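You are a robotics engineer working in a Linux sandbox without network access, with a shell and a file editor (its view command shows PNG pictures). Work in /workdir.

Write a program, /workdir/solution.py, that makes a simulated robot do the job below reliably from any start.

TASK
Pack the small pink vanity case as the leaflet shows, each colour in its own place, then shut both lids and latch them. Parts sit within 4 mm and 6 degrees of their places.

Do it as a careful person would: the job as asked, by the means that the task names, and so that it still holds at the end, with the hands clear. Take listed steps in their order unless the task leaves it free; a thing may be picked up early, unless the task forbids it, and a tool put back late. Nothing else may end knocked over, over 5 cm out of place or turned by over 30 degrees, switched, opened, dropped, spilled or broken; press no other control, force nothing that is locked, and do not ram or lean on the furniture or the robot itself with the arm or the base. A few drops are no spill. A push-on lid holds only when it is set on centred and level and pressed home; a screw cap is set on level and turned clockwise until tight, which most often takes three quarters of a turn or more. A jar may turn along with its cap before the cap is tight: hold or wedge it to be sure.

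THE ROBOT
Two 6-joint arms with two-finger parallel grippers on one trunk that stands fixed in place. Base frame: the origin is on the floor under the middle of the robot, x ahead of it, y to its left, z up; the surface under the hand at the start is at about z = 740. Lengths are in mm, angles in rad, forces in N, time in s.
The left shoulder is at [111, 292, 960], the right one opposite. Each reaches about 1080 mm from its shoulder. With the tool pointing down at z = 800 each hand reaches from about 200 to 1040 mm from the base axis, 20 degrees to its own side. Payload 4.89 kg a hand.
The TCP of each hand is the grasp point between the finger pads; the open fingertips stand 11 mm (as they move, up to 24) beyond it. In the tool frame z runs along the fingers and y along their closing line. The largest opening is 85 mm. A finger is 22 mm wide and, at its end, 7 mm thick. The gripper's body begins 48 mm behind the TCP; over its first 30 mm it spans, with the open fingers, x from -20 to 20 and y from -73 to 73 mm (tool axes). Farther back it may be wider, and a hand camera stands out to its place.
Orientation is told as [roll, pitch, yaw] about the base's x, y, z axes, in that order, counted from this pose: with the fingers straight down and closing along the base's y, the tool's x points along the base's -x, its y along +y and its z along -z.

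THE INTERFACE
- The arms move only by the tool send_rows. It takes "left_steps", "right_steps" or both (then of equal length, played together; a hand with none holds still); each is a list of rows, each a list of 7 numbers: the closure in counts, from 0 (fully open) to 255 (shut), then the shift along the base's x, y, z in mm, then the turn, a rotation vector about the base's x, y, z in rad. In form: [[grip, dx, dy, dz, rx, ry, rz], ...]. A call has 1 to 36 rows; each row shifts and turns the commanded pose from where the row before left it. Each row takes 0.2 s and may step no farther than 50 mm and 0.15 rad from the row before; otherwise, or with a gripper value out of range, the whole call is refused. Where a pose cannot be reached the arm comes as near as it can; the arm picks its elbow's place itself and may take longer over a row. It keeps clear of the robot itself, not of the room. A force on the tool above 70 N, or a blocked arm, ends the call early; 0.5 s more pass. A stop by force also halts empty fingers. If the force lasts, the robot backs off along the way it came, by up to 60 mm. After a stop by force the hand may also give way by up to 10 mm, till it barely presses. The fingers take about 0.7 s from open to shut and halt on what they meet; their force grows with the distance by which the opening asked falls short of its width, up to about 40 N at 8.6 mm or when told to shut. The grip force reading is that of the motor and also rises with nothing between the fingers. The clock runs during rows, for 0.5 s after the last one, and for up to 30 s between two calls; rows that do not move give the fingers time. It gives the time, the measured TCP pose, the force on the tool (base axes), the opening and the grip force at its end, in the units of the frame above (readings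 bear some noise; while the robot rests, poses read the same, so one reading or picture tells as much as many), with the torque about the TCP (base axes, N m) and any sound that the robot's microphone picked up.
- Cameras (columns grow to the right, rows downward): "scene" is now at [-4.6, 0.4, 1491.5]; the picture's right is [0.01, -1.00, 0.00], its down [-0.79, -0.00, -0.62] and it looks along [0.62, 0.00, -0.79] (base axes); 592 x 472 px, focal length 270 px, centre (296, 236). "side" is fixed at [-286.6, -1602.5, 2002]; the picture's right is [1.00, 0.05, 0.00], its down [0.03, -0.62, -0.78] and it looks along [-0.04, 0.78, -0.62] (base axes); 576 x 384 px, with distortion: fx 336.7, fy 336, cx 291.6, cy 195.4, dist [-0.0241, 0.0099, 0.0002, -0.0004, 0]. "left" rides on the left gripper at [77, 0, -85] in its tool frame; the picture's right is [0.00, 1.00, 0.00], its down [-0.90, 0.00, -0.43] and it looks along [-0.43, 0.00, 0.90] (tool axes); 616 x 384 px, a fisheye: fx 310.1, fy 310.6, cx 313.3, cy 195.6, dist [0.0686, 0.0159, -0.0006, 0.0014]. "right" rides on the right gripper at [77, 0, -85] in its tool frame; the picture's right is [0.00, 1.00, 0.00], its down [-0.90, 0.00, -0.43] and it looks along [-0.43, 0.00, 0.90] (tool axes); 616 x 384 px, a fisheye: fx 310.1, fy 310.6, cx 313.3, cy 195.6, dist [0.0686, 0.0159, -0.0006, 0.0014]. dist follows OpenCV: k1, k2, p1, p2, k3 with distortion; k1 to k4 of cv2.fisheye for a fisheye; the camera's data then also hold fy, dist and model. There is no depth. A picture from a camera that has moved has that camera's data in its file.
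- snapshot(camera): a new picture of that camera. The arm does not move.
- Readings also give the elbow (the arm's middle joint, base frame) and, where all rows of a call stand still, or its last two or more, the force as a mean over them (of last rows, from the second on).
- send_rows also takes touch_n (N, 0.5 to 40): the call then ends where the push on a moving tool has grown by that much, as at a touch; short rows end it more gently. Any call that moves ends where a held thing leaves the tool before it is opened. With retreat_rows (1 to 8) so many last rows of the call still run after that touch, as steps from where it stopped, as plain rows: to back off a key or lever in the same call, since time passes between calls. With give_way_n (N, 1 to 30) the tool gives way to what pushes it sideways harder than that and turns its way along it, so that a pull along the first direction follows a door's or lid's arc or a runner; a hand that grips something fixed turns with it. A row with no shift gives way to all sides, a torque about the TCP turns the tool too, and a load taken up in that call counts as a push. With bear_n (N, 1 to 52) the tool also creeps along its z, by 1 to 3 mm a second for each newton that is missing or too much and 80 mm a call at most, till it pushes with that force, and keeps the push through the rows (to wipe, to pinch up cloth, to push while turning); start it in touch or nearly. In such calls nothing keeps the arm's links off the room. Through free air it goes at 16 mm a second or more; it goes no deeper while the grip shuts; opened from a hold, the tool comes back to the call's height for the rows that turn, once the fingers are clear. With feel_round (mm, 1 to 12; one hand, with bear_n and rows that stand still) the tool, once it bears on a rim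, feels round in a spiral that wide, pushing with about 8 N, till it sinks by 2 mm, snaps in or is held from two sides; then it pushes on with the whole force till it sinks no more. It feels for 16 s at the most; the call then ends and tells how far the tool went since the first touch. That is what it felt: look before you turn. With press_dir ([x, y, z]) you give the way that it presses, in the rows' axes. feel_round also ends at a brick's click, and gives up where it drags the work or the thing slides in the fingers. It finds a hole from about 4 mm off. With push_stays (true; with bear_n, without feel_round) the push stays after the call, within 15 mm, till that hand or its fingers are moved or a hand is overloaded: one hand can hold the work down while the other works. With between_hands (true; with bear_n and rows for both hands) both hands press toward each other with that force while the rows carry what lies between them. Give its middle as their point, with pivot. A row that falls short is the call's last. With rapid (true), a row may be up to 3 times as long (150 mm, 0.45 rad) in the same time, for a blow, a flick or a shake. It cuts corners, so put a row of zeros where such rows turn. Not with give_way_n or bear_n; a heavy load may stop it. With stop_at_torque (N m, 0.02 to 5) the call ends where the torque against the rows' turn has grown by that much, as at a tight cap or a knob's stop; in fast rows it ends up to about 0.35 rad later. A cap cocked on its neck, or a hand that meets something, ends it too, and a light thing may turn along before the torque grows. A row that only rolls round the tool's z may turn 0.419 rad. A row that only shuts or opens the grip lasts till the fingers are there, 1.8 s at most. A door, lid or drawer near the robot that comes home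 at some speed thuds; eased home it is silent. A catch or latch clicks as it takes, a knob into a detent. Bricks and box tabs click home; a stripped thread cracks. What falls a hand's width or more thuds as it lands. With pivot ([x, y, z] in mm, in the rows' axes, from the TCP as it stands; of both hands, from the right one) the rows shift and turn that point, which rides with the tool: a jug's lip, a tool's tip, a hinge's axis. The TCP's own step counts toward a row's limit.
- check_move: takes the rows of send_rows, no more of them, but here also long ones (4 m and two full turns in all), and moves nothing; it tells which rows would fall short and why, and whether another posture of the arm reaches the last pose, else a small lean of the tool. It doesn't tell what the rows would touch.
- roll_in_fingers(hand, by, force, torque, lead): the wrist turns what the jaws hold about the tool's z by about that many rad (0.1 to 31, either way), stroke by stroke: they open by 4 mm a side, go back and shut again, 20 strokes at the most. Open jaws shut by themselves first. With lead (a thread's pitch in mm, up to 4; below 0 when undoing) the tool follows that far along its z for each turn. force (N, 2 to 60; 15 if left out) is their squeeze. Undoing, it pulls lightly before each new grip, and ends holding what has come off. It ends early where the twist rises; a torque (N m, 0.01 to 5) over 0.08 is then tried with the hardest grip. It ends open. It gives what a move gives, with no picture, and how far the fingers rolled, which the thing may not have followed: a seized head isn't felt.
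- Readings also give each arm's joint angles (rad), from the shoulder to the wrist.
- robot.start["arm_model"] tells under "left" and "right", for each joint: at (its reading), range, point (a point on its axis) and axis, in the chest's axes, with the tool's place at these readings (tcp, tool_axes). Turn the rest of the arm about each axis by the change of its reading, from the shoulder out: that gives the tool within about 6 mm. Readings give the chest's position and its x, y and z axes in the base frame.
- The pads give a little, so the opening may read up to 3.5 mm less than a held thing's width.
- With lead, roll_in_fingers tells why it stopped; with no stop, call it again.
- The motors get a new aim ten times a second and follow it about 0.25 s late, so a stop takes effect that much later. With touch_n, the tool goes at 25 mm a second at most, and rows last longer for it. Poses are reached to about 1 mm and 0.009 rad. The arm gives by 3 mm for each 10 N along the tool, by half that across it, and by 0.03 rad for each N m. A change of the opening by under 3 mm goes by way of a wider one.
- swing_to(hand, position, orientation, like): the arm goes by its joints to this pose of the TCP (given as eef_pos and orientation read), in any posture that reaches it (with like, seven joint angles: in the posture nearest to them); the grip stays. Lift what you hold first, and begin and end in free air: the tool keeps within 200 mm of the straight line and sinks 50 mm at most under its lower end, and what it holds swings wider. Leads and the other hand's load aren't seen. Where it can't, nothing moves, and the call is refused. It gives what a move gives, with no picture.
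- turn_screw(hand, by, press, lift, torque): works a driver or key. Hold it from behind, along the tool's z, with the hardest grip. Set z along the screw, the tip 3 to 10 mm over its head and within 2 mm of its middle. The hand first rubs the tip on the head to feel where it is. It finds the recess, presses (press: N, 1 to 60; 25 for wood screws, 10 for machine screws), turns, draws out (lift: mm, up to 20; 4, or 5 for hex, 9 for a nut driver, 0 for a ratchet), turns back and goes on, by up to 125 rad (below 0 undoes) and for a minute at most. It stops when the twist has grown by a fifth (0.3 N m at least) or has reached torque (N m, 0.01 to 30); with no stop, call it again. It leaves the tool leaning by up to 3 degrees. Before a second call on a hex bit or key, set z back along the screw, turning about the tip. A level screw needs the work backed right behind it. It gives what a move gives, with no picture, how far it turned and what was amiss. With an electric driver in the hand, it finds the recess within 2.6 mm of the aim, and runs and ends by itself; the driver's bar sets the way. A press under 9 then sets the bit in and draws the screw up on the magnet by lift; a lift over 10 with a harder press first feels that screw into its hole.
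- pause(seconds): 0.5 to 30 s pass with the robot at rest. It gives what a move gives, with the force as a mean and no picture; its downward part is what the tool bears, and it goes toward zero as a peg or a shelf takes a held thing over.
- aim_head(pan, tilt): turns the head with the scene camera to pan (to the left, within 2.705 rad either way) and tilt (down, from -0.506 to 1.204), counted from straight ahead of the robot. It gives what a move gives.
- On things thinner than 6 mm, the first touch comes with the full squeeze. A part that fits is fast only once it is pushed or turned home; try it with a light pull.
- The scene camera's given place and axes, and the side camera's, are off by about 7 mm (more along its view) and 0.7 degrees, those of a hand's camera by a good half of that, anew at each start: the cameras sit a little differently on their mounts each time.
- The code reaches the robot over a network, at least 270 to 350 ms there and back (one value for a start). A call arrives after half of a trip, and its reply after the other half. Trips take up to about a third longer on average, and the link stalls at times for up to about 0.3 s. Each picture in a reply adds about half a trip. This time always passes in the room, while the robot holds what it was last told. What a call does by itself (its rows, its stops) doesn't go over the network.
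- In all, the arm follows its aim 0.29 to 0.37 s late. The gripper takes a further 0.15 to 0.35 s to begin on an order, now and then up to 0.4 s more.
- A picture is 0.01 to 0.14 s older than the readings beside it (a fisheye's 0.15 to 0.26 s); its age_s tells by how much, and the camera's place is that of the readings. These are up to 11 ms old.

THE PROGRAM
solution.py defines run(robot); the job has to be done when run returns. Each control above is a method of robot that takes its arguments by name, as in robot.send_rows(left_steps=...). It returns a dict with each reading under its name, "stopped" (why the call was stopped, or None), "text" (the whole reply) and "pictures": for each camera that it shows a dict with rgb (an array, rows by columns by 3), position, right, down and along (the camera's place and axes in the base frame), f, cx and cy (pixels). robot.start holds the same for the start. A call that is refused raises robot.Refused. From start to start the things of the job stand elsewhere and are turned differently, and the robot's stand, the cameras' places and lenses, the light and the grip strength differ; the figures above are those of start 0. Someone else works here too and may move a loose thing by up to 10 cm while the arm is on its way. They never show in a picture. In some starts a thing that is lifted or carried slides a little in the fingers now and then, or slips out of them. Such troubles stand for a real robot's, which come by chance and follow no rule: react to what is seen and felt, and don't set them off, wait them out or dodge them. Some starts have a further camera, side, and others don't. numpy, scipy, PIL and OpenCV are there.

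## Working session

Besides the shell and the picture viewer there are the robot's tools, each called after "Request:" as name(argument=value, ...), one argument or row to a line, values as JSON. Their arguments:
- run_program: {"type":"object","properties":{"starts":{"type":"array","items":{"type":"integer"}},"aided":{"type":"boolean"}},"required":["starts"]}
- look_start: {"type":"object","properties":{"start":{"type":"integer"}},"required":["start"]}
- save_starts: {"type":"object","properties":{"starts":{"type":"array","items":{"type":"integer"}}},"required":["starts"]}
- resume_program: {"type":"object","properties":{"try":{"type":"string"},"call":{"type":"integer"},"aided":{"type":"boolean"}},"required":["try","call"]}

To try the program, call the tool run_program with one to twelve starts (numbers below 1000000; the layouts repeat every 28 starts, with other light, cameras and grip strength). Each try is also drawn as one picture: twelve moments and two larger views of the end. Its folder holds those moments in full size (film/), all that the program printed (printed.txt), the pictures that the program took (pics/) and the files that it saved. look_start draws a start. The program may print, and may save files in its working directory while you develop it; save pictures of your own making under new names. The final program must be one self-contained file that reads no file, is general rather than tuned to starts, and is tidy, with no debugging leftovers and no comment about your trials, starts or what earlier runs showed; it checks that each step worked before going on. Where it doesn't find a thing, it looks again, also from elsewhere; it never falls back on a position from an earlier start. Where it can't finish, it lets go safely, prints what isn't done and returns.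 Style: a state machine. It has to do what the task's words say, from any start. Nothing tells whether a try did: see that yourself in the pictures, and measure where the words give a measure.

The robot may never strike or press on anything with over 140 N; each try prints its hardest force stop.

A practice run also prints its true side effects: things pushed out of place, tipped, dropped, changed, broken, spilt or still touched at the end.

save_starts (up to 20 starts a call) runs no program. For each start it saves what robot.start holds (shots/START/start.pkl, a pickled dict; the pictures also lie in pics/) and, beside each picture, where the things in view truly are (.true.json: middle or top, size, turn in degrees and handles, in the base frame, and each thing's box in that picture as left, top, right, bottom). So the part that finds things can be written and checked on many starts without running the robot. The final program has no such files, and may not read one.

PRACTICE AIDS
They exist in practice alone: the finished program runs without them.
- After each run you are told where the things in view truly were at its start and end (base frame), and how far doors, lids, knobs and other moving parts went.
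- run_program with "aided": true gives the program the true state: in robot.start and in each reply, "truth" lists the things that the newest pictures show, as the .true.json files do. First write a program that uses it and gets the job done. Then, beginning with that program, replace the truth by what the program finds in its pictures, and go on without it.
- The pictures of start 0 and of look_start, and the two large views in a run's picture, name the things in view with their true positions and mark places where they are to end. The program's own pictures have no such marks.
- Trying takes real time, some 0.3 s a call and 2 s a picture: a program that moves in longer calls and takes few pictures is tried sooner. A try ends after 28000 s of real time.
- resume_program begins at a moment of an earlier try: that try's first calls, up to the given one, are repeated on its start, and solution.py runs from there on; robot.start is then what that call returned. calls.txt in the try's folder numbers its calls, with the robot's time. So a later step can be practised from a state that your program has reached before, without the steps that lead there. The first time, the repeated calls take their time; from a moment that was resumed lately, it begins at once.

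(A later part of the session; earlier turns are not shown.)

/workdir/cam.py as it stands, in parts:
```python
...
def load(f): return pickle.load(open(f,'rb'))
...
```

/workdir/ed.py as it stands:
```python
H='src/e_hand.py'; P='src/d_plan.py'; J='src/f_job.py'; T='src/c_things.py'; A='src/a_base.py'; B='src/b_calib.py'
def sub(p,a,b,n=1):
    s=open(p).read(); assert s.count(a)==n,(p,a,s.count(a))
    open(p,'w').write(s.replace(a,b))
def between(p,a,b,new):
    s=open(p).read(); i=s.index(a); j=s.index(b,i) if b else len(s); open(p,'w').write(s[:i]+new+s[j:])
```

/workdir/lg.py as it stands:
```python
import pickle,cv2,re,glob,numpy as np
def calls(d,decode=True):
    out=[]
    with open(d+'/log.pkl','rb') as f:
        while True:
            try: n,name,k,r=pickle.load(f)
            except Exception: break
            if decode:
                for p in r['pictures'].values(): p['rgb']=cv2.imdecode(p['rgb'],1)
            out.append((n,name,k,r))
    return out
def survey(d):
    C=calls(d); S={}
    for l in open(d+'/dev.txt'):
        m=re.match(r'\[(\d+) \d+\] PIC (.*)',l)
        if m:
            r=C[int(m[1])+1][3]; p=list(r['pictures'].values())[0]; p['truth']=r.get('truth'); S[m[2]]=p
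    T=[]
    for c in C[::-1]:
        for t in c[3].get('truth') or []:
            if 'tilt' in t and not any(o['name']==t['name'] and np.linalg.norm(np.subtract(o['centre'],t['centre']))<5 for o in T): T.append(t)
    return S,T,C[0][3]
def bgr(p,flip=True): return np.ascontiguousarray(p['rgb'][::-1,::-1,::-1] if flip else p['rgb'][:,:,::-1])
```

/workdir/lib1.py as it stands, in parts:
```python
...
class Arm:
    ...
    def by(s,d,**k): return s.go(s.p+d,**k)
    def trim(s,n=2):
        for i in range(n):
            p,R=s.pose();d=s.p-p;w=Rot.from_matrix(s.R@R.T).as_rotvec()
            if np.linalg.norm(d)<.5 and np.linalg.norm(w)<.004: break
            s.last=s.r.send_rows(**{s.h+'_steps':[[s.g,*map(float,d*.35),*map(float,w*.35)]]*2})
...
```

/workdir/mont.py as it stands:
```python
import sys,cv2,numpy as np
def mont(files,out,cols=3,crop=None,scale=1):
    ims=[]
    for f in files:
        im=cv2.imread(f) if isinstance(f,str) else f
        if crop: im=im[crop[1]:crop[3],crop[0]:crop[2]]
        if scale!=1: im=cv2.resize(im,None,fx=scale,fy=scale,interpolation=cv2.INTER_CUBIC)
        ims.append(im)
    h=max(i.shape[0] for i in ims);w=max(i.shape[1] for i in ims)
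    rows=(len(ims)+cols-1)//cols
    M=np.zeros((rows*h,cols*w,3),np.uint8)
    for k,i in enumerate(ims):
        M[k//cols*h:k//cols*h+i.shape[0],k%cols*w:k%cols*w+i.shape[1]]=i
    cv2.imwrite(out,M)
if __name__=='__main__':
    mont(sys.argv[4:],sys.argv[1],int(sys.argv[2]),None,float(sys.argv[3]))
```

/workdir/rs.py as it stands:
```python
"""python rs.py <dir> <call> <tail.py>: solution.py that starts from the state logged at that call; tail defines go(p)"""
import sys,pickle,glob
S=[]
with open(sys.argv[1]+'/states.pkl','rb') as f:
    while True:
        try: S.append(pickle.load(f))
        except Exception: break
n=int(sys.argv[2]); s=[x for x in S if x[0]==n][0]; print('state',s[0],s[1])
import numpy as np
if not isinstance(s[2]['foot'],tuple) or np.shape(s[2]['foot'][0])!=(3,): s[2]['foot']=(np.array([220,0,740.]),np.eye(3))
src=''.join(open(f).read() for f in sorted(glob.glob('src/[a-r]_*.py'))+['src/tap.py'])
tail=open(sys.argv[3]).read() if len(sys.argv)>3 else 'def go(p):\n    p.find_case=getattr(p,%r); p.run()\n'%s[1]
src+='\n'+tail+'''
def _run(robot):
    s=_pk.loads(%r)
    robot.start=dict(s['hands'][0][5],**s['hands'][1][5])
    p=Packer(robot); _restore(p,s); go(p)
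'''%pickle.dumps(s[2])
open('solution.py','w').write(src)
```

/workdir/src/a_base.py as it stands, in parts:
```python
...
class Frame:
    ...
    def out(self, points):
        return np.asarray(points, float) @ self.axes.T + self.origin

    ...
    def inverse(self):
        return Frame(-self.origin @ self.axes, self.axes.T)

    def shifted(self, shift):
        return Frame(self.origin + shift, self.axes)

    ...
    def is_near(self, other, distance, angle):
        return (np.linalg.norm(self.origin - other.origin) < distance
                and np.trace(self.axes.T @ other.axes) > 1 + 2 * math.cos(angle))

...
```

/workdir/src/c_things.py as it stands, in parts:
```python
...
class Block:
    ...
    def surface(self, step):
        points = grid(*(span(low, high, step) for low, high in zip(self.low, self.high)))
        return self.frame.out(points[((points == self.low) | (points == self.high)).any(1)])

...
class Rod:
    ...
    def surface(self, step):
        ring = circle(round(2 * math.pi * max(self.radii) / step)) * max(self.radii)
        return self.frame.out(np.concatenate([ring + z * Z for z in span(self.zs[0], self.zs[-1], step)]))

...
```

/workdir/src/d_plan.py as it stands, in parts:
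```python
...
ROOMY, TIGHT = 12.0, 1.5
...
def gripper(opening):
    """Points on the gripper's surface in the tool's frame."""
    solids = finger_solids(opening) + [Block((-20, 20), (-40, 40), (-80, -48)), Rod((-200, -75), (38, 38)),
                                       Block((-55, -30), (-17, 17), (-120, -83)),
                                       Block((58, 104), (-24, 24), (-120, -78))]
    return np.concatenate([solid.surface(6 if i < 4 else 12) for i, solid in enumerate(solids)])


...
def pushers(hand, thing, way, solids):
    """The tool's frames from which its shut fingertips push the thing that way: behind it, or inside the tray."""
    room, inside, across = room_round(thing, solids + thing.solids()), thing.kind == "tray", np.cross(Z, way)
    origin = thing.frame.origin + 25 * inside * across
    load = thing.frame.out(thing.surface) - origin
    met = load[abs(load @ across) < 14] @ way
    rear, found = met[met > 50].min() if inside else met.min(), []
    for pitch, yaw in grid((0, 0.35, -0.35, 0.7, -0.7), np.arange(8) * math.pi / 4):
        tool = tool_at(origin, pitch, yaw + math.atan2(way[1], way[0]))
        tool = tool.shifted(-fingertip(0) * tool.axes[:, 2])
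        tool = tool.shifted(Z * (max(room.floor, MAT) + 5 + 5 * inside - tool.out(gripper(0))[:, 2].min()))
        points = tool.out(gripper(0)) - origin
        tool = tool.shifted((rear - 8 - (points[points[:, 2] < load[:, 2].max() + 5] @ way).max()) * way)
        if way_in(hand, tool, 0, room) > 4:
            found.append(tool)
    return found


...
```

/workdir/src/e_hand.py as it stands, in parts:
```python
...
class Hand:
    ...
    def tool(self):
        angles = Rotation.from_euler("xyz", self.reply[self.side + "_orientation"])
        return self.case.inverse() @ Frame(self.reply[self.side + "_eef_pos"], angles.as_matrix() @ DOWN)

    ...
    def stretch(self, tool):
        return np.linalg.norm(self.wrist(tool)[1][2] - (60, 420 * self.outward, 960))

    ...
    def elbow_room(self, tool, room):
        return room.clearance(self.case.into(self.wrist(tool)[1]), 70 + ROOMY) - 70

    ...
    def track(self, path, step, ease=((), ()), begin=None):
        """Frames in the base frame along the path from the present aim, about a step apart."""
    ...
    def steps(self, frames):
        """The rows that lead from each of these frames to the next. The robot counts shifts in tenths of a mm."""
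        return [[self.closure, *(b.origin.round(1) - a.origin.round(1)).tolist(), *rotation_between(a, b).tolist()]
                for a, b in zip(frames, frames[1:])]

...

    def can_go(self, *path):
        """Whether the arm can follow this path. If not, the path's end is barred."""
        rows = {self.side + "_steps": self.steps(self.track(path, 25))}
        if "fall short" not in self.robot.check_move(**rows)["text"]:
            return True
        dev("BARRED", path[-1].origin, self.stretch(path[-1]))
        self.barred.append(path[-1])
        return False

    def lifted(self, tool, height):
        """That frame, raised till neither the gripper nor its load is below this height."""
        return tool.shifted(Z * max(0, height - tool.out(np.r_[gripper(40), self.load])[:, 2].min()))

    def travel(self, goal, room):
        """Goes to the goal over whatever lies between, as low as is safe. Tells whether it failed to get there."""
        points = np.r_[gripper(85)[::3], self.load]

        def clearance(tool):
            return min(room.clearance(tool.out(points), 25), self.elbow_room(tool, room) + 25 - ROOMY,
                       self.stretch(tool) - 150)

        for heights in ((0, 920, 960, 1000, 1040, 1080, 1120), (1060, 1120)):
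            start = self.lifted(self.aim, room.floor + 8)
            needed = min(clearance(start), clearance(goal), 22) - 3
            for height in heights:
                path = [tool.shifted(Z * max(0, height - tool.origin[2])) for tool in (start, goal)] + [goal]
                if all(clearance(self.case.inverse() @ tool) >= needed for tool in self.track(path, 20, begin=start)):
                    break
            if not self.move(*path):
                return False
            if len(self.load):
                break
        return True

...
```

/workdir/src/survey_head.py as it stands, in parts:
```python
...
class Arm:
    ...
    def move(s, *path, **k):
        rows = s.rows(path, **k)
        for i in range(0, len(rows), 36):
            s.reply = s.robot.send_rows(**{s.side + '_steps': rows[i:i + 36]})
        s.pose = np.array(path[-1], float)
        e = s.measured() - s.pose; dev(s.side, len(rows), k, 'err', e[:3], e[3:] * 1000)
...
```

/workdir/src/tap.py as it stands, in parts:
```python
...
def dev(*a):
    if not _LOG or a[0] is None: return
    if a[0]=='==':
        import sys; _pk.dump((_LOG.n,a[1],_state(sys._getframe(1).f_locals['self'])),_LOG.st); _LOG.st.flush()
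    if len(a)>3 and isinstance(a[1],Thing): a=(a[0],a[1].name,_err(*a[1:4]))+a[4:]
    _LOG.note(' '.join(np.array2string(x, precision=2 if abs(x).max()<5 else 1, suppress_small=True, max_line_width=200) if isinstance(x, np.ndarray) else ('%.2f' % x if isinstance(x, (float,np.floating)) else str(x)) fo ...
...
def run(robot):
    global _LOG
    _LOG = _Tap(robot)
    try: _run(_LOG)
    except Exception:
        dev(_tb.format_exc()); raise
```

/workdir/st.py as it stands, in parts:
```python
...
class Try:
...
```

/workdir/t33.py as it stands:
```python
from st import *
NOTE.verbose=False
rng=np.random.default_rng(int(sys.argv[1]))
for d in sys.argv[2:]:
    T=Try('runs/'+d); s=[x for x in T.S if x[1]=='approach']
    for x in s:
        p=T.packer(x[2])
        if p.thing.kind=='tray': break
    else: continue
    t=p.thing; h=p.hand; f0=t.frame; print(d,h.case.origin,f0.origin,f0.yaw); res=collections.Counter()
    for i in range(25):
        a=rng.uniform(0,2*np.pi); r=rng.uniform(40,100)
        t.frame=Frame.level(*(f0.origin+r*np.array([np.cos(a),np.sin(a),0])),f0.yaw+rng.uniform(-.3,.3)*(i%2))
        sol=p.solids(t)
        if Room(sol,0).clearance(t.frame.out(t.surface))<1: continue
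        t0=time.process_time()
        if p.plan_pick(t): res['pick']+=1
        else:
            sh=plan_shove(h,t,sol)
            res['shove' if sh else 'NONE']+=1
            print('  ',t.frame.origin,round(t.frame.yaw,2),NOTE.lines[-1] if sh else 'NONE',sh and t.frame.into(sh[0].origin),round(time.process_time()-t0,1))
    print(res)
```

```bash
cd /workdir; cat > e1.py <<'E'
from ed import *
sub(P,'''    met = load[abs(load @ across) < 14] @ way
    rear, found = met[met > 50].min() if inside else met.min(), []
''','''    met = load[abs(load @ across) < 14]
    rear = min(point @ way for point in met if not inside or point[2] > -5 and point @ way > 50)
    found = []
''')
between(H,'    def can_go(self','    def lifted(','''    def follows(self, path):
        """Whether the arm can follow this path."""
        frames = self.track(path, 25)
        rows = self.steps(frames[:-1:len(frames) // 36 + 1] + frames[-1:])
        return "fall short" not in self.robot.check_move(**{self.side + "_steps": rows})["text"]

    def can_go(self, *path):
        """The same, and if it can't, the path's end is barred."""
        if self.follows(path):
            return True
        dev("BARRED", path[-1].origin, self.stretch(path[-1]))
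        self.barred.append(path[-1])
        return False

''')
between(H,'    def travel(self','    def trim(','''    def route(self, goal, room, heights, least_x):
        """A path to the goal over whatever lies between, as low as is safe, and this far ahead of the robot."""
        def clearance(tool):
            return min(room.clearance(tool.out(points), 25), self.elbow_room(tool, room) + 25 - ROOMY,
                       self.stretch(tool) - 150)

        points, start = np.r_[gripper(85)[::3], self.load], self.lifted(self.aim, room.floor + 8)
        needed = min(clearance(start), clearance(goal), 22) - 3
        for height in heights:
            ends = [tool.shifted(Z * max(0, height - tool.origin[2])) for tool in (start, goal)]
            ahead = [tool.shifted(X * max(0, least_x - self.case.out(tool.origin)[0])) for tool in ends]
            path = [ends[0], *ahead, ends[1], goal]
            if all(clearance(self.case.inverse() @ tool) >= needed for tool in self.track(path, 20, begin=start)):
                break
        return path

    def travel(self, goal, room):
        """Goes to the goal, by a detour where the arm would meet the body. If that fails, bars it and tells so."""
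        for heights in ((0, 920, 960, 1000, 1040, 1080, 1120), (1060, 1120)):
            paths = (self.route(goal, room, heights, least_x) for least_x in (0, 450, 580))
            if not self.move(*next(filter(self.follows, paths), None) or self.route(goal, room, heights, 0)):
                return False
            if len(self.load):
                break
        self.barred.append(goal)
        return True

''')
E
PYTHONPATH=. python e1.py; cat src/tap.py; export OMP_NUM_THREADS=1 OPENBLAS_NUM_THREADS=1; timeout 500 python t33.py 0 038_start133 038_start130  > o1.txt & timeout 500 python t33.py 1 038_start133 038_start136 038_start137 038_start138 038_start139 038_start140 > o2.txt; wait; cat o1.txt o2.txt
```

```text
# ---- development logging (not part of the final program) ----
import pickle as _pk, time as _tm, traceback as _tb
_LOG = None
_TN={'green box':'wispy','lemon box':'hoop','lilac box':'brow','white box':'cotton'}
def _err(t,hand,f):
    if f is None: return 'NONE'
    o='at %s'%np.array2string(f.origin,precision=1,suppress_small=True)
    key=_TN.get(t.name) or [w for w in('lip','nail','tint','tray','divider') if w in t.name][0]
    c=[x for x in _LOG.truth or [] if key in x['name']]
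    if not c: return o
    C=np.round(hand.case.origin/50-[.66,.1,0])*50+[33,5,0]
    tr=min(c,key=lambda x:np.linalg.norm(x['centre']-C-f.origin))
    tilt=np.degrees(np.arccos(np.clip(f.axes[2,2],-1,1)))
    dy=0 if t.kind=='tube' else wrap(np.degrees(f.yaw)-tr['yaw']-(90 if t.kind=='box' else 0),180)
    return o+' ERR %s tilt %.1f/%d dyaw %.1f'%(np.array2string(f.origin+C-tr['centre'],precision=1,suppress_small=True),tilt,tr['tilt'],dy)
_F=lambda f: None if f is None else (f.origin,f.axes)
_G=lambda f: None if f is None else Frame(*f)
def _state(p):
    ix=lambda t: None if t is None else p.things.index(t)
    return dict(things=[(_F(t.frame),t.packed,t.score) for t in p.things],hands=[(_F(h.case),h.mount,h.gain,h.closure,_F(h.aim),{k:v for k,v in h.reply.items() if k not in('pictures','truth')}) for h in(p.left,p.right)],
        hand=p.hand.side,foot=_F(p.leaflet),to_close=list(p.to_close),thing=ix(p.thing),held=_F(p.held),goal=_F(p.goal),target='place' if p.thing and p.target is p.thing.place else _F(p.target),inspected=p.inspected,lids=dict(p.lid_angles),
        grasp=p.grasp and (p.grasp.cost,_F(p.grasp.tool),p.grasp.opening,p.grasp.away,p.grasp.width))
def _restore(p,s):
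    for t,(f,k,sc) in zip(p.things,s['things']): t.frame,t.packed,t.score=_G(f),k,sc
    for h,(c,m,g,cl,aim,r) in zip((p.left,p.right),s['hands']): h.case,h.mount,h.gain,h.closure,h.aim,h.reply=_G(c),m,g,cl,_G(aim),r
    p.hand=getattr(p,s['hand']); p.leaflet=_G(s['foot']); p.to_close=list(s['to_close']); p.thing=None if s['thing'] is None else p.things[s['thing']]
    p.goal=_G(s['goal']); p.target=p.thing.place if isinstance(s['target'],str) else _G(s['target']); p.inspected=s['inspected']; p.lid_angles=s.get('lids',p.lid_angles)
    if p.thing: p.hold(_G(s['held']))
    if s['grasp']: g=s['grasp']; p.grasp=Grasp(g[0],_G(g[1]),g[4] if len(g)>4 else p.thing and p.thing.width,g[2],g[3])
def dev(*a):
    if not _LOG or a[0] is None: return
    if a[0]=='==':
        import sys; _pk.dump((_LOG.n,a[1],_state(sys._getframe(1).f_locals['self'])),_LOG.st); _LOG.st.flush()
    if len(a)>3 and isinstance(a[1],Thing): a=(a[0],a[1].name,_err(*a[1:4]))+a[4:]
    _LOG.note(' '.join(np.array2string(x, precision=2 if abs(x).max()<5 else 1, suppress_small=True, max_line_width=200) if isinstance(x, np.ndarray) else ('%.2f' % x if isinstance(x, (float,np.floating)) else str(x)) for x in a))
class _Tap:
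    def __init__(s, robot):
        s.r = robot; s.start = robot.start; s.Refused = robot.Refused; s.f = open('log.pkl', 'wb'); s.txt = open('dev.txt', 'w'); s.st = open('states.pkl','wb'); s.n = 0; s.lastpic = -5; s.t = 0; s.truth = robot.start.get('truth'); s.cpu = _tm.process_time()
        s.put('start', {}, robot.start)
    def note(s, t):
        s.txt.write('[%d %.0f] %s\n' % (s.n, s.t, t)); s.txt.flush()
    def put(s, name, k, r):
        r2 = dict(r); r2['pictures'] = {c: dict(p, rgb=cv2.imencode('.png', p['rgb'])[1]) for c, p in (r.get('pictures') or {}).items()}
        _pk.dump((s.n, name, k, r2), s.f); s.f.flush(); s.t = r.get('t', s.t)
        if r.get('truth') and r['pictures']:
            s.truth = r['truth'] + (s.truth if s.lastpic == s.n - 1 else []); s.lastpic = s.n
    def __getattr__(s, name):
        def call(**k):
            c = _tm.process_time() - s.cpu
            if c > 2: s.note('cpu %.1f' % c)
            r = getattr(s.r, name)(**k); s.n += 1; s.put(name, k, r)
            if r.get('stopped'): s.note('STOP ' + str(r['stopped'])[:110])
            for l in r.get('text', '').split('\n'):
                if l.startswith('heard'): s.note(l)
            s.cpu = _tm.process_time()
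            return r
        return call
_run = run
def run(robot):
    global _LOG
    _LOG = _Tap(robot)
    try: _run(_LOG)
    except Exception:
        dev(_tb.format_exc()); raise
038_start133 [ 532.7  -144.81    0.  ] [ -16.87 -304.41  764.67] 0.06647709224514461
   [  24.46 -222.46  764.67] 0.09 shove tray 50 [ 0.09 -1.    0.  ] [ 0.  0. -1.] [ 25.   -89.03  15.43] 0.1
   [ -36.96 -242.22  764.67] 0.07 shove tray 50 [ 0.07 -1.    0.  ] [ 0.  0. -1.] [ 25.   -95.    15.43] 0.2
   [  40.12 -247.93  764.67] 0.15 shove tray 50 [ 0.15 -0.99  0.  ] [ 0.  0. -1.] [ 25.   -89.03  15.43] 0.2
   [ -63.43 -246.52  764.67] -0.04 shove tray 50 [-0.04 -1.    0.  ] [ 0.  0. -1.] [ 25.   -95.    15.43] 0.1
   [  60.84 -259.1   764.67] 0.07 shove tray 50 [ 0.07 -1.    0.  ] [ 0.  0. -1.] [ 25.   -95.    15.43] 0.7
   [ -42.12 -262.4   764.67] 0.07 shove tray 50 [ 0.07 -1.    0.  ] [ 0.  0. -1.] [ 25.   -95.    15.43] 0.5
   [  44.41 -256.57  764.67] 0.32 shove tray 50 [-0.95 -0.32  0.  ] [ 0.  0. -1.] [-65.5  -25.    15.43] 0.5
   [-107.4  -268.82  764.67] 0.07 shove tray 50 [ 0.07 -1.    0.  ] [ 0.  0. -1.] [ 25.   -95.    15.43] 0.3
Counter({'pick': 15, 'shove': 8})
038_start130 [582.7  -44.68   0.  ] [ -70.   -345.89  765.34] 0.41177400777709267
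   [ -87.92 -272.89  765.34] 0.41 shove tray 50 [-0.92 -0.4   0.  ] [ 0.  0. -1.] [-65.5  -25.    14.76] 0.4
Counter({'pick': 24, 'shove': 1})
038_start133 [ 532.7  -144.81    0.  ] [ -16.87 -304.41  764.67] 0.06647709224514461
   [ -58.8  -227.84  764.67] 0.07 shove tray 50 [ 0.07 -1.    0.  ] [ 0.  0. -1.] [ 25.   -93.    15.43] 0.2
   [  -0.8  -251.04  764.67] 0.07 shove tray 50 [ 0.07 -1.    0.  ] [ 0.  0. -1.] [ 25.   -95.    15.43] 0.2
   [ -30.   -236.56  764.67] 0.35 shove tray 50 [ 0.35 -0.94  0.  ] [ 0.  0. -1.] [ 25.   -95.    15.43] 0.2
   [ -25.22 -255.48  764.67] 0.35 shove tray 50 [ 0.34 -0.94  0.  ] [ 0.  0. -1.] [ 25.   -95.    15.43] 0.2
   [  55.66 -274.45  764.67] 0.28 shove tray 50 [-0.96 -0.27  0.  ] [ 0.  0. -1.] [-65.5  -25.    15.43] 0.7
   [  36.48 -232.96  764.67] 0.07 shove tray 50 [ 0.07 -1.    0.  ] [ 0.  0. -1.] [ 25.   -89.03  15.43] 0.2
   [  -0.7  -262.54  764.67] 0.07 shove tray 50 [ 0.07 -1.    0.  ] [ 0.  0. -1.] [ 25.   -95.    15.43] 0.7
   [ -22.96 -264.45  764.67] 0.07 shove tray 50 [ 0.07 -1.    0.  ] [ 0.  0. -1.] [ 25.   -95.    15.43] 0.8
   [   0.11 -227.92  764.67] 0.07 shove tray 50 [ 0.07 -1.    0.  ] [ 0.  0. -1.] [ 25.   -89.03  15.43] 0.2
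Counter({'pick': 16, 'shove': 9})
038_start136 [633.36 -45.35   0.  ] [ -50.83 -408.81  765.26] 1.5407669361373701
Counter({'pick': 25})
038_start137 [483.89  54.95   0.  ] [ -49.22 -414.83  765.2 ] 2.047608818151737
Counter({'pick': 25})
038_start138 [483.31 -45.68   0.  ] [ -31.78 -362.7   764.87] 0.03605324201504682
Counter({'pick': 25})
038_start139 [482.68 -45.14   0.  ] [ -56.23 -388.77  764.11] 2.036052029387796
Counter({'pick': 25})
038_start140 [532.75 -44.54   0.  ] [ -25.38 -340.86  765.24] 1.5532576778894787
Counter({'pick': 25})
```

```bash
cd /workdir; grep -c "REACH\|BARRED\|MISS" runs/03[0-8]_*/dev.txt | grep -v ":0"; cat > e1.py <<'E'
from ed import *
sub(P,'''    met = load[abs(load @ across) < 14]
    rear = min(point @ way for point in met if not inside or point[2] > -5 and point @ way > 50)
''','''    met = load[(thing.surface[:, 2] > -5) & (load @ way > 50)] if inside else load
    rear = (met[abs(met @ across) < 14] @ way).min()
''')
between(H,'    def travel(self','    def trim(','''    def travel(self, goal, room):
        """Goes to the goal, by a detour where the arm would meet the body. Tells whether it failed to get there."""
        for heights in ((0, 920, 960, 1000, 1040, 1080, 1120), (1060, 1120)):
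            routes = (self.route(goal, room, heights, least_x) for least_x in (0, 450, 580))
            path = next(filter(self.follows, routes), None)
            dev("DETOUR" if not path or not (path[0].is_near(path[1], 1, 1) and path[2].is_near(path[3], 1, 1)) else None, path and path[1].origin, path and path[2].origin)
            if not self.move(*(path or self.route(goal, room, heights, 0))):
                return False
            if len(self.load):
                break
        if not path:
            self.barred.append(goal)
        return True

''')
E
PYTHONPATH=. python e1.py; cat > stop_tail.py <<'E'
def go(p):
    p.find_case=p.choose
    n=sum(t.packed for t in p.things); ch=p.choose
    def choose():
        return None if sum(t.packed for t in p.things)>n else ch()
    choose.__name__='choose'; p.choose=choose; p.run()
E
python rs.py runs/038_start129 173 stop_tail.py
```

```text
runs/030_start106/dev.txt:1
runs/031_start99/dev.txt:1
runs/033_start104/dev.txt:1
runs/034_start1/dev.txt:9
runs/034_start2/dev.txt:3
runs/034_start3/dev.txt:16
runs/034_start4/dev.txt:4
runs/035_start1/dev.txt:1
runs/035_start3/dev.txt:1
runs/035_start4/dev.txt:1
runs/038_start129/dev.txt:19
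state 173 choose
```

Request:
resume_program(
  try="038_start129",
  call=173,
)

```text
start 129: the program ran to its end; ended at 572 s after 104 calls; force stops 0; side effects: none; picture: runs/039_start129/film.png
truly, at the start (base frame, mm): case divider middle [546.0, -367.0, 776.0], turned -90.0 degrees; case divider middle [584.0, -367.0, 776.0], turned -90.0 degrees; matte lip colour middle [482.0, 474.0, 776.0], turned -99.0 degrees; matte lip colour middle [387.0, 347.0, 782.0], turned 134.0 degrees; matte lip colour middle [309.0, 447.0, 751.0], turned 174.0 degrees; matte lip colour middle [646.0, 224.0, 751.0], turned -90.0 degrees; nail lacquer middle [246.0, 217.0, 776.0], turned 44.0 degrees; nail lacquer middle [421.0, 470.0, 776.0], turned 157.0 degrees; nail lacquer middle [399.0, 287.0, 782.0], turned 103.0 degrees; skin tint middle [633.0, 313.0, 776.0], turned -170.0 degrees; skin tint middle [290.0, 97.0, 782.0], turned 2.0 degrees; small lift-out tray middle [395.0, -404.0, 766.0], turned -98.0 degrees; wispy lash box middle [595.0, 431.0, 754.0], turned 38.0 degrees; cotton pad box middle [513.0, 322.0, 756.0], turned 103.0 degrees; brow palette middle [457.0, 197.0, 756.0], turned -173.0 degrees; hoop earring box middle [365.0, 174.0, 756.0], turned 75.0 degrees
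truly, at the end (base frame, mm): case divider middle [473.0, -46.0, 781.0], turned 90.0 degrees; case divider middle [394.0, -46.0, 781.0], turned 90.0 degrees; matte lip colour middle [515.0, 17.0, 787.0], turned -38.0 degrees; matte lip colour middle [513.0, -25.0, 787.0], turned 119.0 degrees; matte lip colour middle [515.0, -66.0, 787.0], turned 162.0 degrees; matte lip colour middle [515.0, -107.0, 787.0], turned -124.0 degrees; nail lacquer middle [246.0, 217.0, 776.0], turned 44.0 degrees; nail lacquer middle [421.0, 470.0, 776.0], turned 157.0 degrees; nail lacquer middle [399.0, 287.0, 782.0], turned 103.0 degrees; skin tint middle [633.0, 313.0, 776.0], turned -170.0 degrees; skin tint middle [290.0, 97.0, 782.0], turned 2.0 degrees; small lift-out tray middle [395.0, -404.0, 766.0], turned -98.0 degrees; wispy lash box middle [595.0, 431.0, 754.0], turned 38.0 degrees; cotton pad box middle [513.0, 322.0, 756.0], turned 103.0 degrees; brow palette middle [457.0, 197.0, 756.0], turned -173.0 degrees; hoop earring box middle [365.0, 174.0, 756.0], turned 75.0 degrees
Not done: teal nail lacquer, yellow nail lacquer, blue nail lacquer, cream skin tint, brown skin tint, tray, green box, lemon box, lilac box, white box, left lid, right lid, back latch, front latch
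```

```bash
cd /workdir; cut -c1-200 runs/039_start129/dev.txt | grep -v "others\|nominal\|fits"; python rs.py runs/038_start133 266 stop_tail.py
```

```text
[0 392] == choose orange lip colour
[0 392] plan orange lip colour 1 10.12 6.97 1.85 41.50 [ 0.  0. 15.]
[0 392] == approach orange lip colour
[2 392] DETOUR [  15.8  455.  1000. ] [  15.8  352.2 1000. ]
[6 402] hover orange lip colour at [-130.   410.   756.6] 0.00 [0. 0. 0.]
[6 402] == search orange lip colour
[27 428] ends orange lip colour 0.83 0.71
[27 428] found orange lip colour at [197.6 269.9 754.5] 0.83
[27 428] == choose orange lip colour
[27 428] plan orange lip colour 2 15.71 7.97 1.89 41.50 [ 0.  0. 15.]
[27 428] == approach orange lip colour
[31 434] hover orange lip colour at [197.4 269.7 753.1] 0.79 [-0.13 -0.2  -1.41]
[32 440] == lift orange lip colour
[33 442] grip 21.80 [ 1.43 -0.84 -3.43]
[34 445] == carry orange lip colour
[37 447] == measure orange lip colour
[39 447] held orange lip colour at [195.9 270.1 874.8] [ 0.54  0.   -1.24] 0.07 21.20
[39 447] == enter orange lip colour
[40 453] == seat orange lip colour
[41 456] STOP stopped in row 10 (left hand): the force on the tool changed by as much as was asked; the commanded pose now l
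[41 456] seat [0. 0. 0.] [ 0.39 -0.23  1.08]
[41 456] == release orange lip colour
[44 462] == choose orange lip colour
[44 462] plan orange lip colour 2 15.71 7.97 1.89 41.50 [ 0.  0. 15.]
[44 462] == approach orange lip colour
[48 464] hover orange lip colour at [197.8 269.3 753.6] 0.79 [ 0.23 -0.65 -0.94]
[49 470] == lift orange lip colour
[50 472] grip 21.30 [-0.07  0.06  0.47]
[51 474] == carry orange lip colour
[54 478] == measure orange lip colour
[56 478] held orange lip colour at [249.9 559.  875.7] [ 0.27  0.   -0.96] 0.07 21.30
[56 478] == enter orange lip colour
[57 484] == seat orange lip colour
[59 489] STOP stopped in row 13 (left hand): the force on the tool changed by as much as was asked; the commanded pose now l
[59 489] seat [0. 0. 0.] [0.38 0.59 1.9 ]
[59 489] == release orange lip colour
[62 495] == choose orange lip colour
[62 495] plan orange lip colour 1 7.85 0.14 1.80 41.50 [ 0.  0. 15.]
[62 495] == approach orange lip colour
[66 498] hover orange lip colour at [249.3 560.1 748.4] 0.79 [-0.72  0.06 -2.24]
[67 505] == lift orange lip colour
[68 507] grip 21.60 [ 0.13 -0.27 -0.31]
[69 509] == carry orange lip colour
[72 514] == measure orange lip colour
[74 514] held orange lip colour at [152.4 270.7 901.7] [-0.37  0.    1.44] 0.02 21.60
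[74 514] == enter orange lip colour
[75 520] == seat orange lip colour
[77 524] STOP stopped in row 12 (left hand): the force on the tool changed by as much as was asked; the commanded pose now l
[77 524] seat [0. 0. 0.] [-1.21  0.12  1.36]
[77 524] == release orange lip colour
[80 530] == choose orange lip colour
[80 530] plan orange lip colour 0 0.00 0.06 7.10 41.50 [ 0.  0. 15.]
[80 530] == approach orange lip colour
[84 534] hover orange lip colour at [149.3 269.8 781.9] 0.62 [-0.66 -0.18 -0.12]
[85 538] == lift orange lip colour
[86 539] grip 21.70 [ 1.96 -1.32 -1.85]
[87 542] == carry orange lip colour
[90 546] == measure orange lip colour
[92 546] held orange lip colour at [ 81.6 -63.6 900.7] [0.29 0.   0.48] -0.01 21.70
[92 546] == enter orange lip colour
[93 553] == seat orange lip colour
[96 558] STOP stopped in row 6 (left hand): the force on the tool changed by as much as was asked; the commanded pose now li
[96 558] seat [0. 0. 0.] [-0.6  0.  12. ]
[97 560] == seat orange lip colour
[99 564] STOP stopped in row 11 (left hand): the force on the tool changed by as much as was asked; the commanded pose now l
[99 564] seat [0. 0. 0.] [-0.34 -0.17 -0.19]
[99 564] == release orange lip colour
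[102 570] == check orange lip colour
[104 572] sits orange lip colour at [ 81.9 -62.2 787. ] 0.57 [0.86 0.79 0.  ] 1
[104 572] == choose orange lip colour
state 266 choose
```

Request:
resume_program(
  try="038_start133",
  call=266,
)

```text
start 133: the program ran to its end; ended at 692 s after 48 calls; force stops 0; side effects: none; picture: runs/040_start133/film.png
truly, at the start (base frame, mm): case divider middle [646.0, -467.0, 776.0], turned -90.0 degrees; case divider middle [684.0, -467.0, 776.0], turned -90.0 degrees; matte lip colour middle [433.0, 303.0, 782.0], turned 28.0 degrees; matte lip colour middle [472.0, 346.0, 776.0], turned -176.0 degrees; matte lip colour middle [433.0, 129.0, 782.0], turned -88.0 degrees; matte lip colour middle [372.0, -50.0, 782.0], turned 48.0 degrees; nail lacquer middle [778.0, 343.0, 776.0], turned 65.0 degrees; nail lacquer middle [496.0, 409.0, 776.0], turned -139.0 degrees; nail lacquer middle [488.0, 197.0, 782.0], turned 129.0 degrees; skin tint middle [359.0, 350.0, 776.0], turned -147.0 degrees; skin tint middle [579.0, 258.0, 782.0], turned -94.0 degrees; small lift-out tray middle [516.0, -450.0, 766.0], turned -176.0 degrees; wispy lash box middle [521.0, 95.0, 756.0], turned -92.0 degrees; cotton pad box middle [643.0, 196.0, 756.0], turned -90.0 degrees; brow palette middle [643.0, 119.0, 756.0], turned -90.0 degrees; hoop earring box middle [809.0, 175.0, 750.0], turned -55.0 degrees
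truly, at the end (base frame, mm): case divider middle [573.0, -144.0, 781.0], turned 90.0 degrees; case divider middle [493.0, -145.0, 781.0], turned 90.0 degrees; matte lip colour middle [614.0, -82.0, 787.0], turned 127.0 degrees; matte lip colour middle [615.0, -123.0, 787.0], turned 169.0 degrees; matte lip colour middle [615.0, -165.0, 787.0], turned -74.0 degrees; nail lacquer middle [532.0, -89.0, 787.0], turned 155.0 degrees; nail lacquer middle [533.0, -145.0, 787.0], turned -155.0 degrees; nail lacquer middle [533.0, -202.0, 787.0], turned 53.0 degrees; skin tint middle [453.0, -105.0, 787.0], turned -178.0 degrees; skin tint middle [451.0, -186.0, 787.0], turned -94.0 degrees; small lift-out tray middle [532.0, -145.0, 849.0], turned -90.0 degrees; wispy lash box middle [521.0, 95.0, 756.0], turned -92.0 degrees; cotton pad box middle [643.0, 196.0, 756.0], turned -90.0 degrees; brow palette middle [643.0, 119.0, 756.0], turned -90.0 degrees; hoop earring box middle [809.0, 175.0, 750.0], turned -55.0 degrees; vanity case handle lid middle [533.0, -290.0, 853.0], turned to 135.0 degrees (shut 0.0, open 135.0)
truly, parts that move: vanity case handle lid turns from 0 (shut) to 135 (open) degrees: 135 at the start, 135 to 135 on the way, 135 at the end
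Not done: green box, lemon box, lilac box, white box, left lid, right lid, back latch, front latch
```

```bash
cd /workdir; cut -c1-200 runs/040_start133/dev.txt | grep -v "others\|nominal\|fits"; cat fin.py; cat chk.py
```

```text
[0 607] == choose tray
[0 607] plan tray NONE
[0 607] == make_room tray
[0 607] shove tray 50 [ 0.06 -1.    0.  ] [ 0.  0. -1.]
[6 623] == search tray
[15 637] found tray at [ -23.9 -293.   764.5] 0.91
[15 637] == choose tray
[15 637] plan tray 0 0.00 0.17 3.36 26 [ -0. -80.  14.]
[15 637] == approach tray
[19 641] hover tray at [ -23.8 -293.4  766.1] 0.78 [ 0.12 -0.41  1.53]
[20 646] == lift tray
[21 648] grip 5.70 [-0.2  -0.93 -0.14]
[22 651] == carry tray
[25 656] == measure tray
[27 656] held tray at [  1.7  -0.2 883.4] [0.14 0.   0.05] 0.29 5.70
[27 656] == enter tray
[28 660] == seat tray
[31 666] STOP stopped in row 11 (right hand): the force on the tool changed by as much as was asked; the commanded pose now 
[31 666] seat [0. 0. 0.] [-0.42 -0.24 -2.6 ]
[31 666] == release tray
[34 672] == check tray
[35 674] == inspect tray
[45 689] MISS [ 0.9 -1.3 16.1]
[48 691] sits tray at [ -0.8   0.5 849. ] 0.92 [ 0.54  0.78 -0.98] 3
[48 691] == choose tray
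"""builds the clean solution.py"""
import glob,re,ast,sys
parts=[]
for f in sorted(glob.glob('src/[a-r]_*.py')):
    lines=[l for l in open(f).read().split('\n') if not re.match(r'\s*(dev\(|dev_plan )',l)]
    parts.append('\n'.join(lines).strip('\n'))
s='\n\n\n'.join(parts)+'\n'
tree=ast.parse(s)
assert not re.search(r'\bdev\b|truth|open\(',s)
for i,l in enumerate(s.split('\n')):
    if len(l)>120: print('long',i+1,l)
names=[n.id for n in ast.walk(tree) if isinstance(n,ast.Name) and isinstance(n.ctx,ast.Load)]+[n.attr for n in ast.walk(tree) if isinstance(n,ast.Attribute) and isinstance(n.ctx,ast.Load)]
defs=[n.name for n in ast.walk(tree) if isinstance(n,(ast.FunctionDef,ast.ClassDef))]+[n.id for n in ast.walk(tree) if isinstance(n,ast.Name) and isinstance(n.ctx,ast.Store)]+[n.attr for n in ast.walk(tree) if isinstance(n,ast.Attribute) and isinstance(n.ctx,ast.Store)]
print('unused:',sorted(set(d for d in defs if d not in names and not d.startswith('_'))))
for fn in ast.walk(tree):
    if isinstance(fn,ast.FunctionDef):
        used={n.id for n in ast.walk(fn) if isinstance(n,ast.Name) and isinstance(n.ctx,ast.Load)}
        st={n.id for n in ast.walk(fn) if isinstance(n,ast.Name) and isinstance(n.ctx,ast.Store)}|{a.arg for a in fn.args.args}
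        if st-used-{'_','self'}: print('unused in',fn.name,st-used-{'_','self'})
import builtins
known=set(defs)|set(dir(builtins))|{a.arg for n in ast.walk(tree) if isinstance(n,ast.arguments) for a in n.args+([n.vararg] if n.vararg else [])+([n.kwarg] if n.kwarg else [])+n.kwonlyargs}|{'collections','functools','math','cv2','np','Rotation','refusal'}
print('undefined:',{n.id for n in ast.walk(tree) if isinstance(n,ast.Name)}-known)
open(sys.argv[1] if len(sys.argv)>1 else 'solution.py','w').write(s); print(s.count('\n'),'lines')
"""python chk.py <run>...: montage of the tubes, the boxes and the end of clean runs; lists repeated searches"""
import sys,glob,json,re,cv2,numpy as np
rows=[]
for d in sorted((d for r in sys.argv[1:] for d in glob.glob('runs/%s*'%r)),key=lambda d:int(d.split('start')[1])):
    J=[(f,json.load(open(f))) for f in sorted(glob.glob(d+'/pics/*_left.json'))][1:]
    calls=[l.split() for l in open(d+'/calls.txt')]
    allp=sorted(glob.glob(d+'/pics/*.json'))
    allp=[f for f in allp if not f.split('/')[-1].startswith('000')]
    snaps=[i for i,c in enumerate(calls) if c[3]=='snapshot']
    C=np.array(J[-1][1]['position'])+[50,0,0]
    top=[f for f,j in J if np.linalg.norm(np.array(j['position'])-C+[50,0,0])<12]
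    ev=[]
    for k,f in enumerate(allp):
        p=np.array(json.load(open(f))['position'])-[C[0],C[1],0]
        if k>30 and (('left' in f and np.linalg.norm(p-[150,150,1100])<12) or ('right' in f and np.linalg.norm(p-[50,-420,1090])<12)):
            ev.append('%s %ss after %d calls'%(f.split('_')[-1][:-5],calls[snaps[k]][1],snaps[k]-snaps[k-1]-1))
    print(d[5:],'inspections',len(top),'searches:',ev)
    ims=[]
    def crop(f): return cv2.imread(f.replace('.json','.png'))[::-1,::-1][35:365,168:438]
    pre=[f for f in top]
    lum=[crop(f) for f in pre]
    tubes=max(lum[:-2] if len(lum)>2 else lum,key=lambda im:(cv2.cvtColor(im[40:290,60:210],cv2.COLOR_BGR2HSV)[...,1]>120).sum()*(im[40:290,60:210].mean()<110))
    end=cv2.imread(sorted(glob.glob(d+'/film/*.png'))[-1]); h,w=end.shape[:2]
    q=C-[-4.6,0.4,0]; q=np.r_[q[:2],870-1491.5]; z=q@[0.62,0,-0.79]; u=int(w/592*(296-270*q[1]/z)); v=int(h/472*(236+270*(q@[-0.79,0,-0.62])/z)); r=int(w/592*60)
    e=cv2.resize(end[max(0,v-r):v+r,u-r:u+r],(150,184),interpolation=cv2.INTER_CUBIC)
    im=np.hstack([cv2.resize(tubes,(150,184),interpolation=cv2.INTER_AREA),cv2.resize(lum[-1],(150,184),interpolation=cv2.INTER_AREA),e])
    cv2.putText(im,d.split('start')[1],(2,14),0,0.5,(0,255,255),2); rows.append(im)
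rows+=[rows[0]*0]*(-len(rows)%3)
cv2.imwrite('v/a.png',np.vstack([np.hstack(rows[i:i+3]) for i in range(0,len(rows),3)]))
```

```bash
cd /workdir; cat > t34.py <<'E'
from st import *
T=Try('runs/040_start133')
for n,name,k,r in T.C[34:49]:
    if name=='send_rows':
        side='left' if 'left_steps' in k else 'right'
        print(n,side,len(k[side+'_steps']),np.sum(k[side+'_steps'],0)[1:4],r[side+'_eef_pos'],r['stopped'],[l for l in r['text'].split('\n') if 'reach' in l])
    else: print(n,name,r['text'][:200] if name=='check_move' else '')
print(T.C[0][3]['left_eef_pos'],T.C[1][1],T.C[2][3]['left_eef_pos'])
print(T.S[0][2]['hands'][0][4], T.S[0][2]['hands'][0][0])
E
python t34.py
```

```text
34 right 4 [ 0.  0. 30.] [531.2, -144.6, 926.7] None []
35 right 1 [0. 0. 0.] [531.2, -144.5, 926.7] None []
36 check_move every row is in reach
37 right 11 [-109.  -296.   135.3] [422.0, -439.3, 1063.2] None []
38 check_move every row is in reach
39 left 10 [ 155.2 -268.   -99.2] [578.0, -118.5, 979.0] None []
40 snapshot 
41 check_move every row is in reach
42 left 9 [-87.6   1.    0. ] [491.4, -117.2, 979.2] None []
43 snapshot 
44 check_move every row is in reach
45 left 13 [ 51.3 -28.7  17.1] [541.8, -146.6, 997.7] None []
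46 check_move every row is in reach
47 left 6 [ -0.9   1.3 -16.1] [542.5, -145.7, 980.2] None []
48 snapshot 
[422.8, 149.6, 1078.6] check_move [422.8, 149.7, 1078.6]
(array([-109.55,  295.95, 1063.72]), array([[-0.3 ,  0.93,  0.21],
       [ 0.77,  0.36, -0.53],
       [-0.57,  0.  , -0.82]])) (array([ 531.99, -145.33,    0.  ]), array([[ 1., -0.,  0.],
       [ 0.,  1.,  0.],
       [ 0.,  0.,  1.]]))
```

```bash
cd /workdir; python fin.py; cp solution.py old/solution_v9.py; cp -r src old/src_v9
```

```text
unused: []
undefined: set()
1735 lines
```

Request:
run_program(
  starts=[141,142],
)

```text
start 141: the program ran to its end; ended at 915 s after 477 calls; force stops 0; side effects: none; picture: runs/041_start141/film.png
truly, at the start (base frame, mm): case divider middle [596.0, -367.0, 776.0], turned -90.0 degrees; case divider middle [634.0, -367.0, 776.0], turned -90.0 degrees; matte lip colour middle [632.0, 425.0, 776.0], turned -81.0 degrees; matte lip colour middle [475.0, 315.0, 782.0], turned 157.0 degrees; matte lip colour middle [620.0, 273.0, 782.0], turned 59.0 degrees; matte lip colour middle [699.0, 346.0, 751.0], turned 91.0 degrees; nail lacquer middle [536.0, 288.0, 782.0], turned 166.0 degrees; nail lacquer middle [587.0, 326.0, 782.0], turned -65.0 degrees; nail lacquer middle [531.0, 449.0, 776.0], turned 134.0 degrees; skin tint middle [463.0, 458.0, 776.0], turned -150.0 degrees; skin tint middle [320.0, 264.0, 782.0], turned -137.0 degrees; small lift-out tray middle [413.0, -456.0, 766.0], turned -13.0 degrees; wispy lash box middle [348.0, 486.0, 750.0], turned 20.0 degrees; cotton pad box middle [774.0, 222.0, 750.0], turned 83.0 degrees; brow palette middle [593.0, 219.0, 756.0], turned -90.0 degrees; hoop earring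 box middle [483.0, 221.0, 756.0], turned -90.0 degrees
truly, at the end (base frame, mm): case divider middle [523.0, -44.0, 781.0], turned 90.0 degrees; case divider middle [443.0, -45.0, 781.0], turned 90.0 degrees; matte lip colour middle [565.0, 17.0, 787.0], turned -6.0 degrees; nail lacquer middle [483.0, -101.0, 787.0], turned 29.0 degrees; small lift-out tray middle [483.0, -45.0, 849.0], turned 90.0 degrees; wispy lash box middle [542.0, -4.0, 842.0], turned -90.0 degrees; cotton pad box middle [424.0, -87.0, 842.0], turned 90.0 degrees; brow palette middle [425.0, -3.0, 842.0], turned -90.0 degrees; hoop earring box middle [541.0, -88.0, 842.0], turned -90.0 degrees; vanity case plain lid middle [483.0, 13.0, 870.0], turned to -0.0 degrees (shut 0.0, open 135.0); vanity case handle lid middle [483.0, -101.0, 871.0], turned to -0.0 degrees (shut 0.0, open 135.0); vanity case front latch middle [408.0, -41.0, 887.0], turned to -0.0 degrees (shut 0.0, open 120.0); vanity case rear latch middle [558.0, -41.0, 887.0], turned to -0.0 degrees (shut 0.0, open 120.0); small vanity case middle [483.0, -45.0, 794.0], turned -90.0 degrees; cream work board middle [483.0, -45.0, 748.0], turned -90.0 degrees
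truly, parts that move: vanity case plain lid turns from 0 (shut) to 135 (open) degrees: -0 at the start, -0 to -0 on the way, -0 at the end; vanity case handle lid turns from 0 (shut) to 135 (open) degrees: -0 at the start, -0 to -0 on the way, -0 at the end; vanity case front latch turns from 0 (shut) to 120 (open) degrees: -0 at the start, -0 to -0 on the way, -0 at the end; vanity case rear latch turns from 0 (shut) to 120 (open) degrees: -0 at the start, -0 to -0 on the way, -0 at the end
The case is packed, shut and latched.

start 142: the program ran to its end; ended at 1457 s after 820 calls; force stops 0; side effects: none; picture: runs/041_start142/film.png
truly, at the start (base frame, mm): case divider middle [696.0, -417.0, 776.0], turned -90.0 degrees; case divider middle [734.0, -417.0, 776.0], turned -90.0 degrees; matte lip colour middle [392.0, 208.0, 776.0], turned 172.0 degrees; matte lip colour middle [518.0, 207.0, 782.0], turned -159.0 degrees; matte lip colour middle [431.0, 310.0, 782.0], turned -7.0 degrees; matte lip colour middle [575.0, 402.0, 776.0], turned 176.0 degrees; nail lacquer middle [417.0, 408.0, 776.0], turned 67.0 degrees; nail lacquer middle [747.0, 242.0, 782.0], turned 177.0 degrees; nail lacquer middle [396.0, -20.0, 776.0], turned -10.0 degrees; skin tint middle [819.0, 233.0, 776.0], turned 84.0 degrees; skin tint middle [433.0, 151.0, 782.0], turned -137.0 degrees; small lift-out tray middle [521.0, -458.0, 766.0], turned -180.0 degrees; wispy lash box middle [726.0, 394.0, 753.0], turned -41.0 degrees; cotton pad box middle [668.0, 157.0, 756.0], turned -142.0 degrees; brow palette middle [512.0, 423.0, 750.0], turned 8.0 degrees; hoop earring box middle [562.0, 137.0, 756.0], turned 57.0 degrees
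truly, at the end (base frame, mm): case divider middle [623.0, -95.0, 781.0], turned 90.0 degrees; case divider middle [543.0, -96.0, 781.0], turned 90.0 degrees; matte lip colour middle [664.0, -31.0, 787.0], turned -82.0 degrees; matte lip colour middle [664.0, -116.0, 787.0], turned -7.0 degrees; matte lip colour middle [663.0, -158.0, 787.0], turned 75.0 degrees; nail lacquer middle [583.0, -39.0, 787.0], turned 141.0 degrees; nail lacquer middle [582.0, -150.0, 787.0], turned -73.0 degrees; skin tint middle [502.0, -54.0, 787.0], turned 84.0 degrees; skin tint middle [501.0, -134.0, 787.0], turned -125.0 degrees; small lift-out tray middle [584.0, -96.0, 849.0], turned -89.0 degrees; wispy lash box middle [641.0, -51.0, 842.0], turned -89.0 degrees; cotton pad box middle [668.0, 157.0, 756.0], turned -142.0 degrees; brow palette middle [527.0, 16.0, 861.0], turned -90.0 degrees; hoop earring box middle [562.0, 137.0, 756.0], turned 57.0 degrees; vanity case front latch middle [508.0, -281.0, 841.0], turned to 120.0 degrees (shut 0.0, open 120.0); vanity case plain lid middle [583.0, 45.0, 864.0], turned to 120.9 degrees (shut 0.0, open 135.0)
truly, parts that move: vanity case front latch turns from 0 (shut) to 120 (open) degrees: 120 at the start, 120 to 120 on the way, 120 at the end; vanity case plain lid turns from 0 (shut) to 135 (open) degrees: 120.9 at the start, 120.9 to 120.9 on the way, 120.9 at the end
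The lilac box slipped out of the fingers and is looked for again.
Not done: lemon box, lilac box, white box, left lid, right lid, back latch, front latch
```

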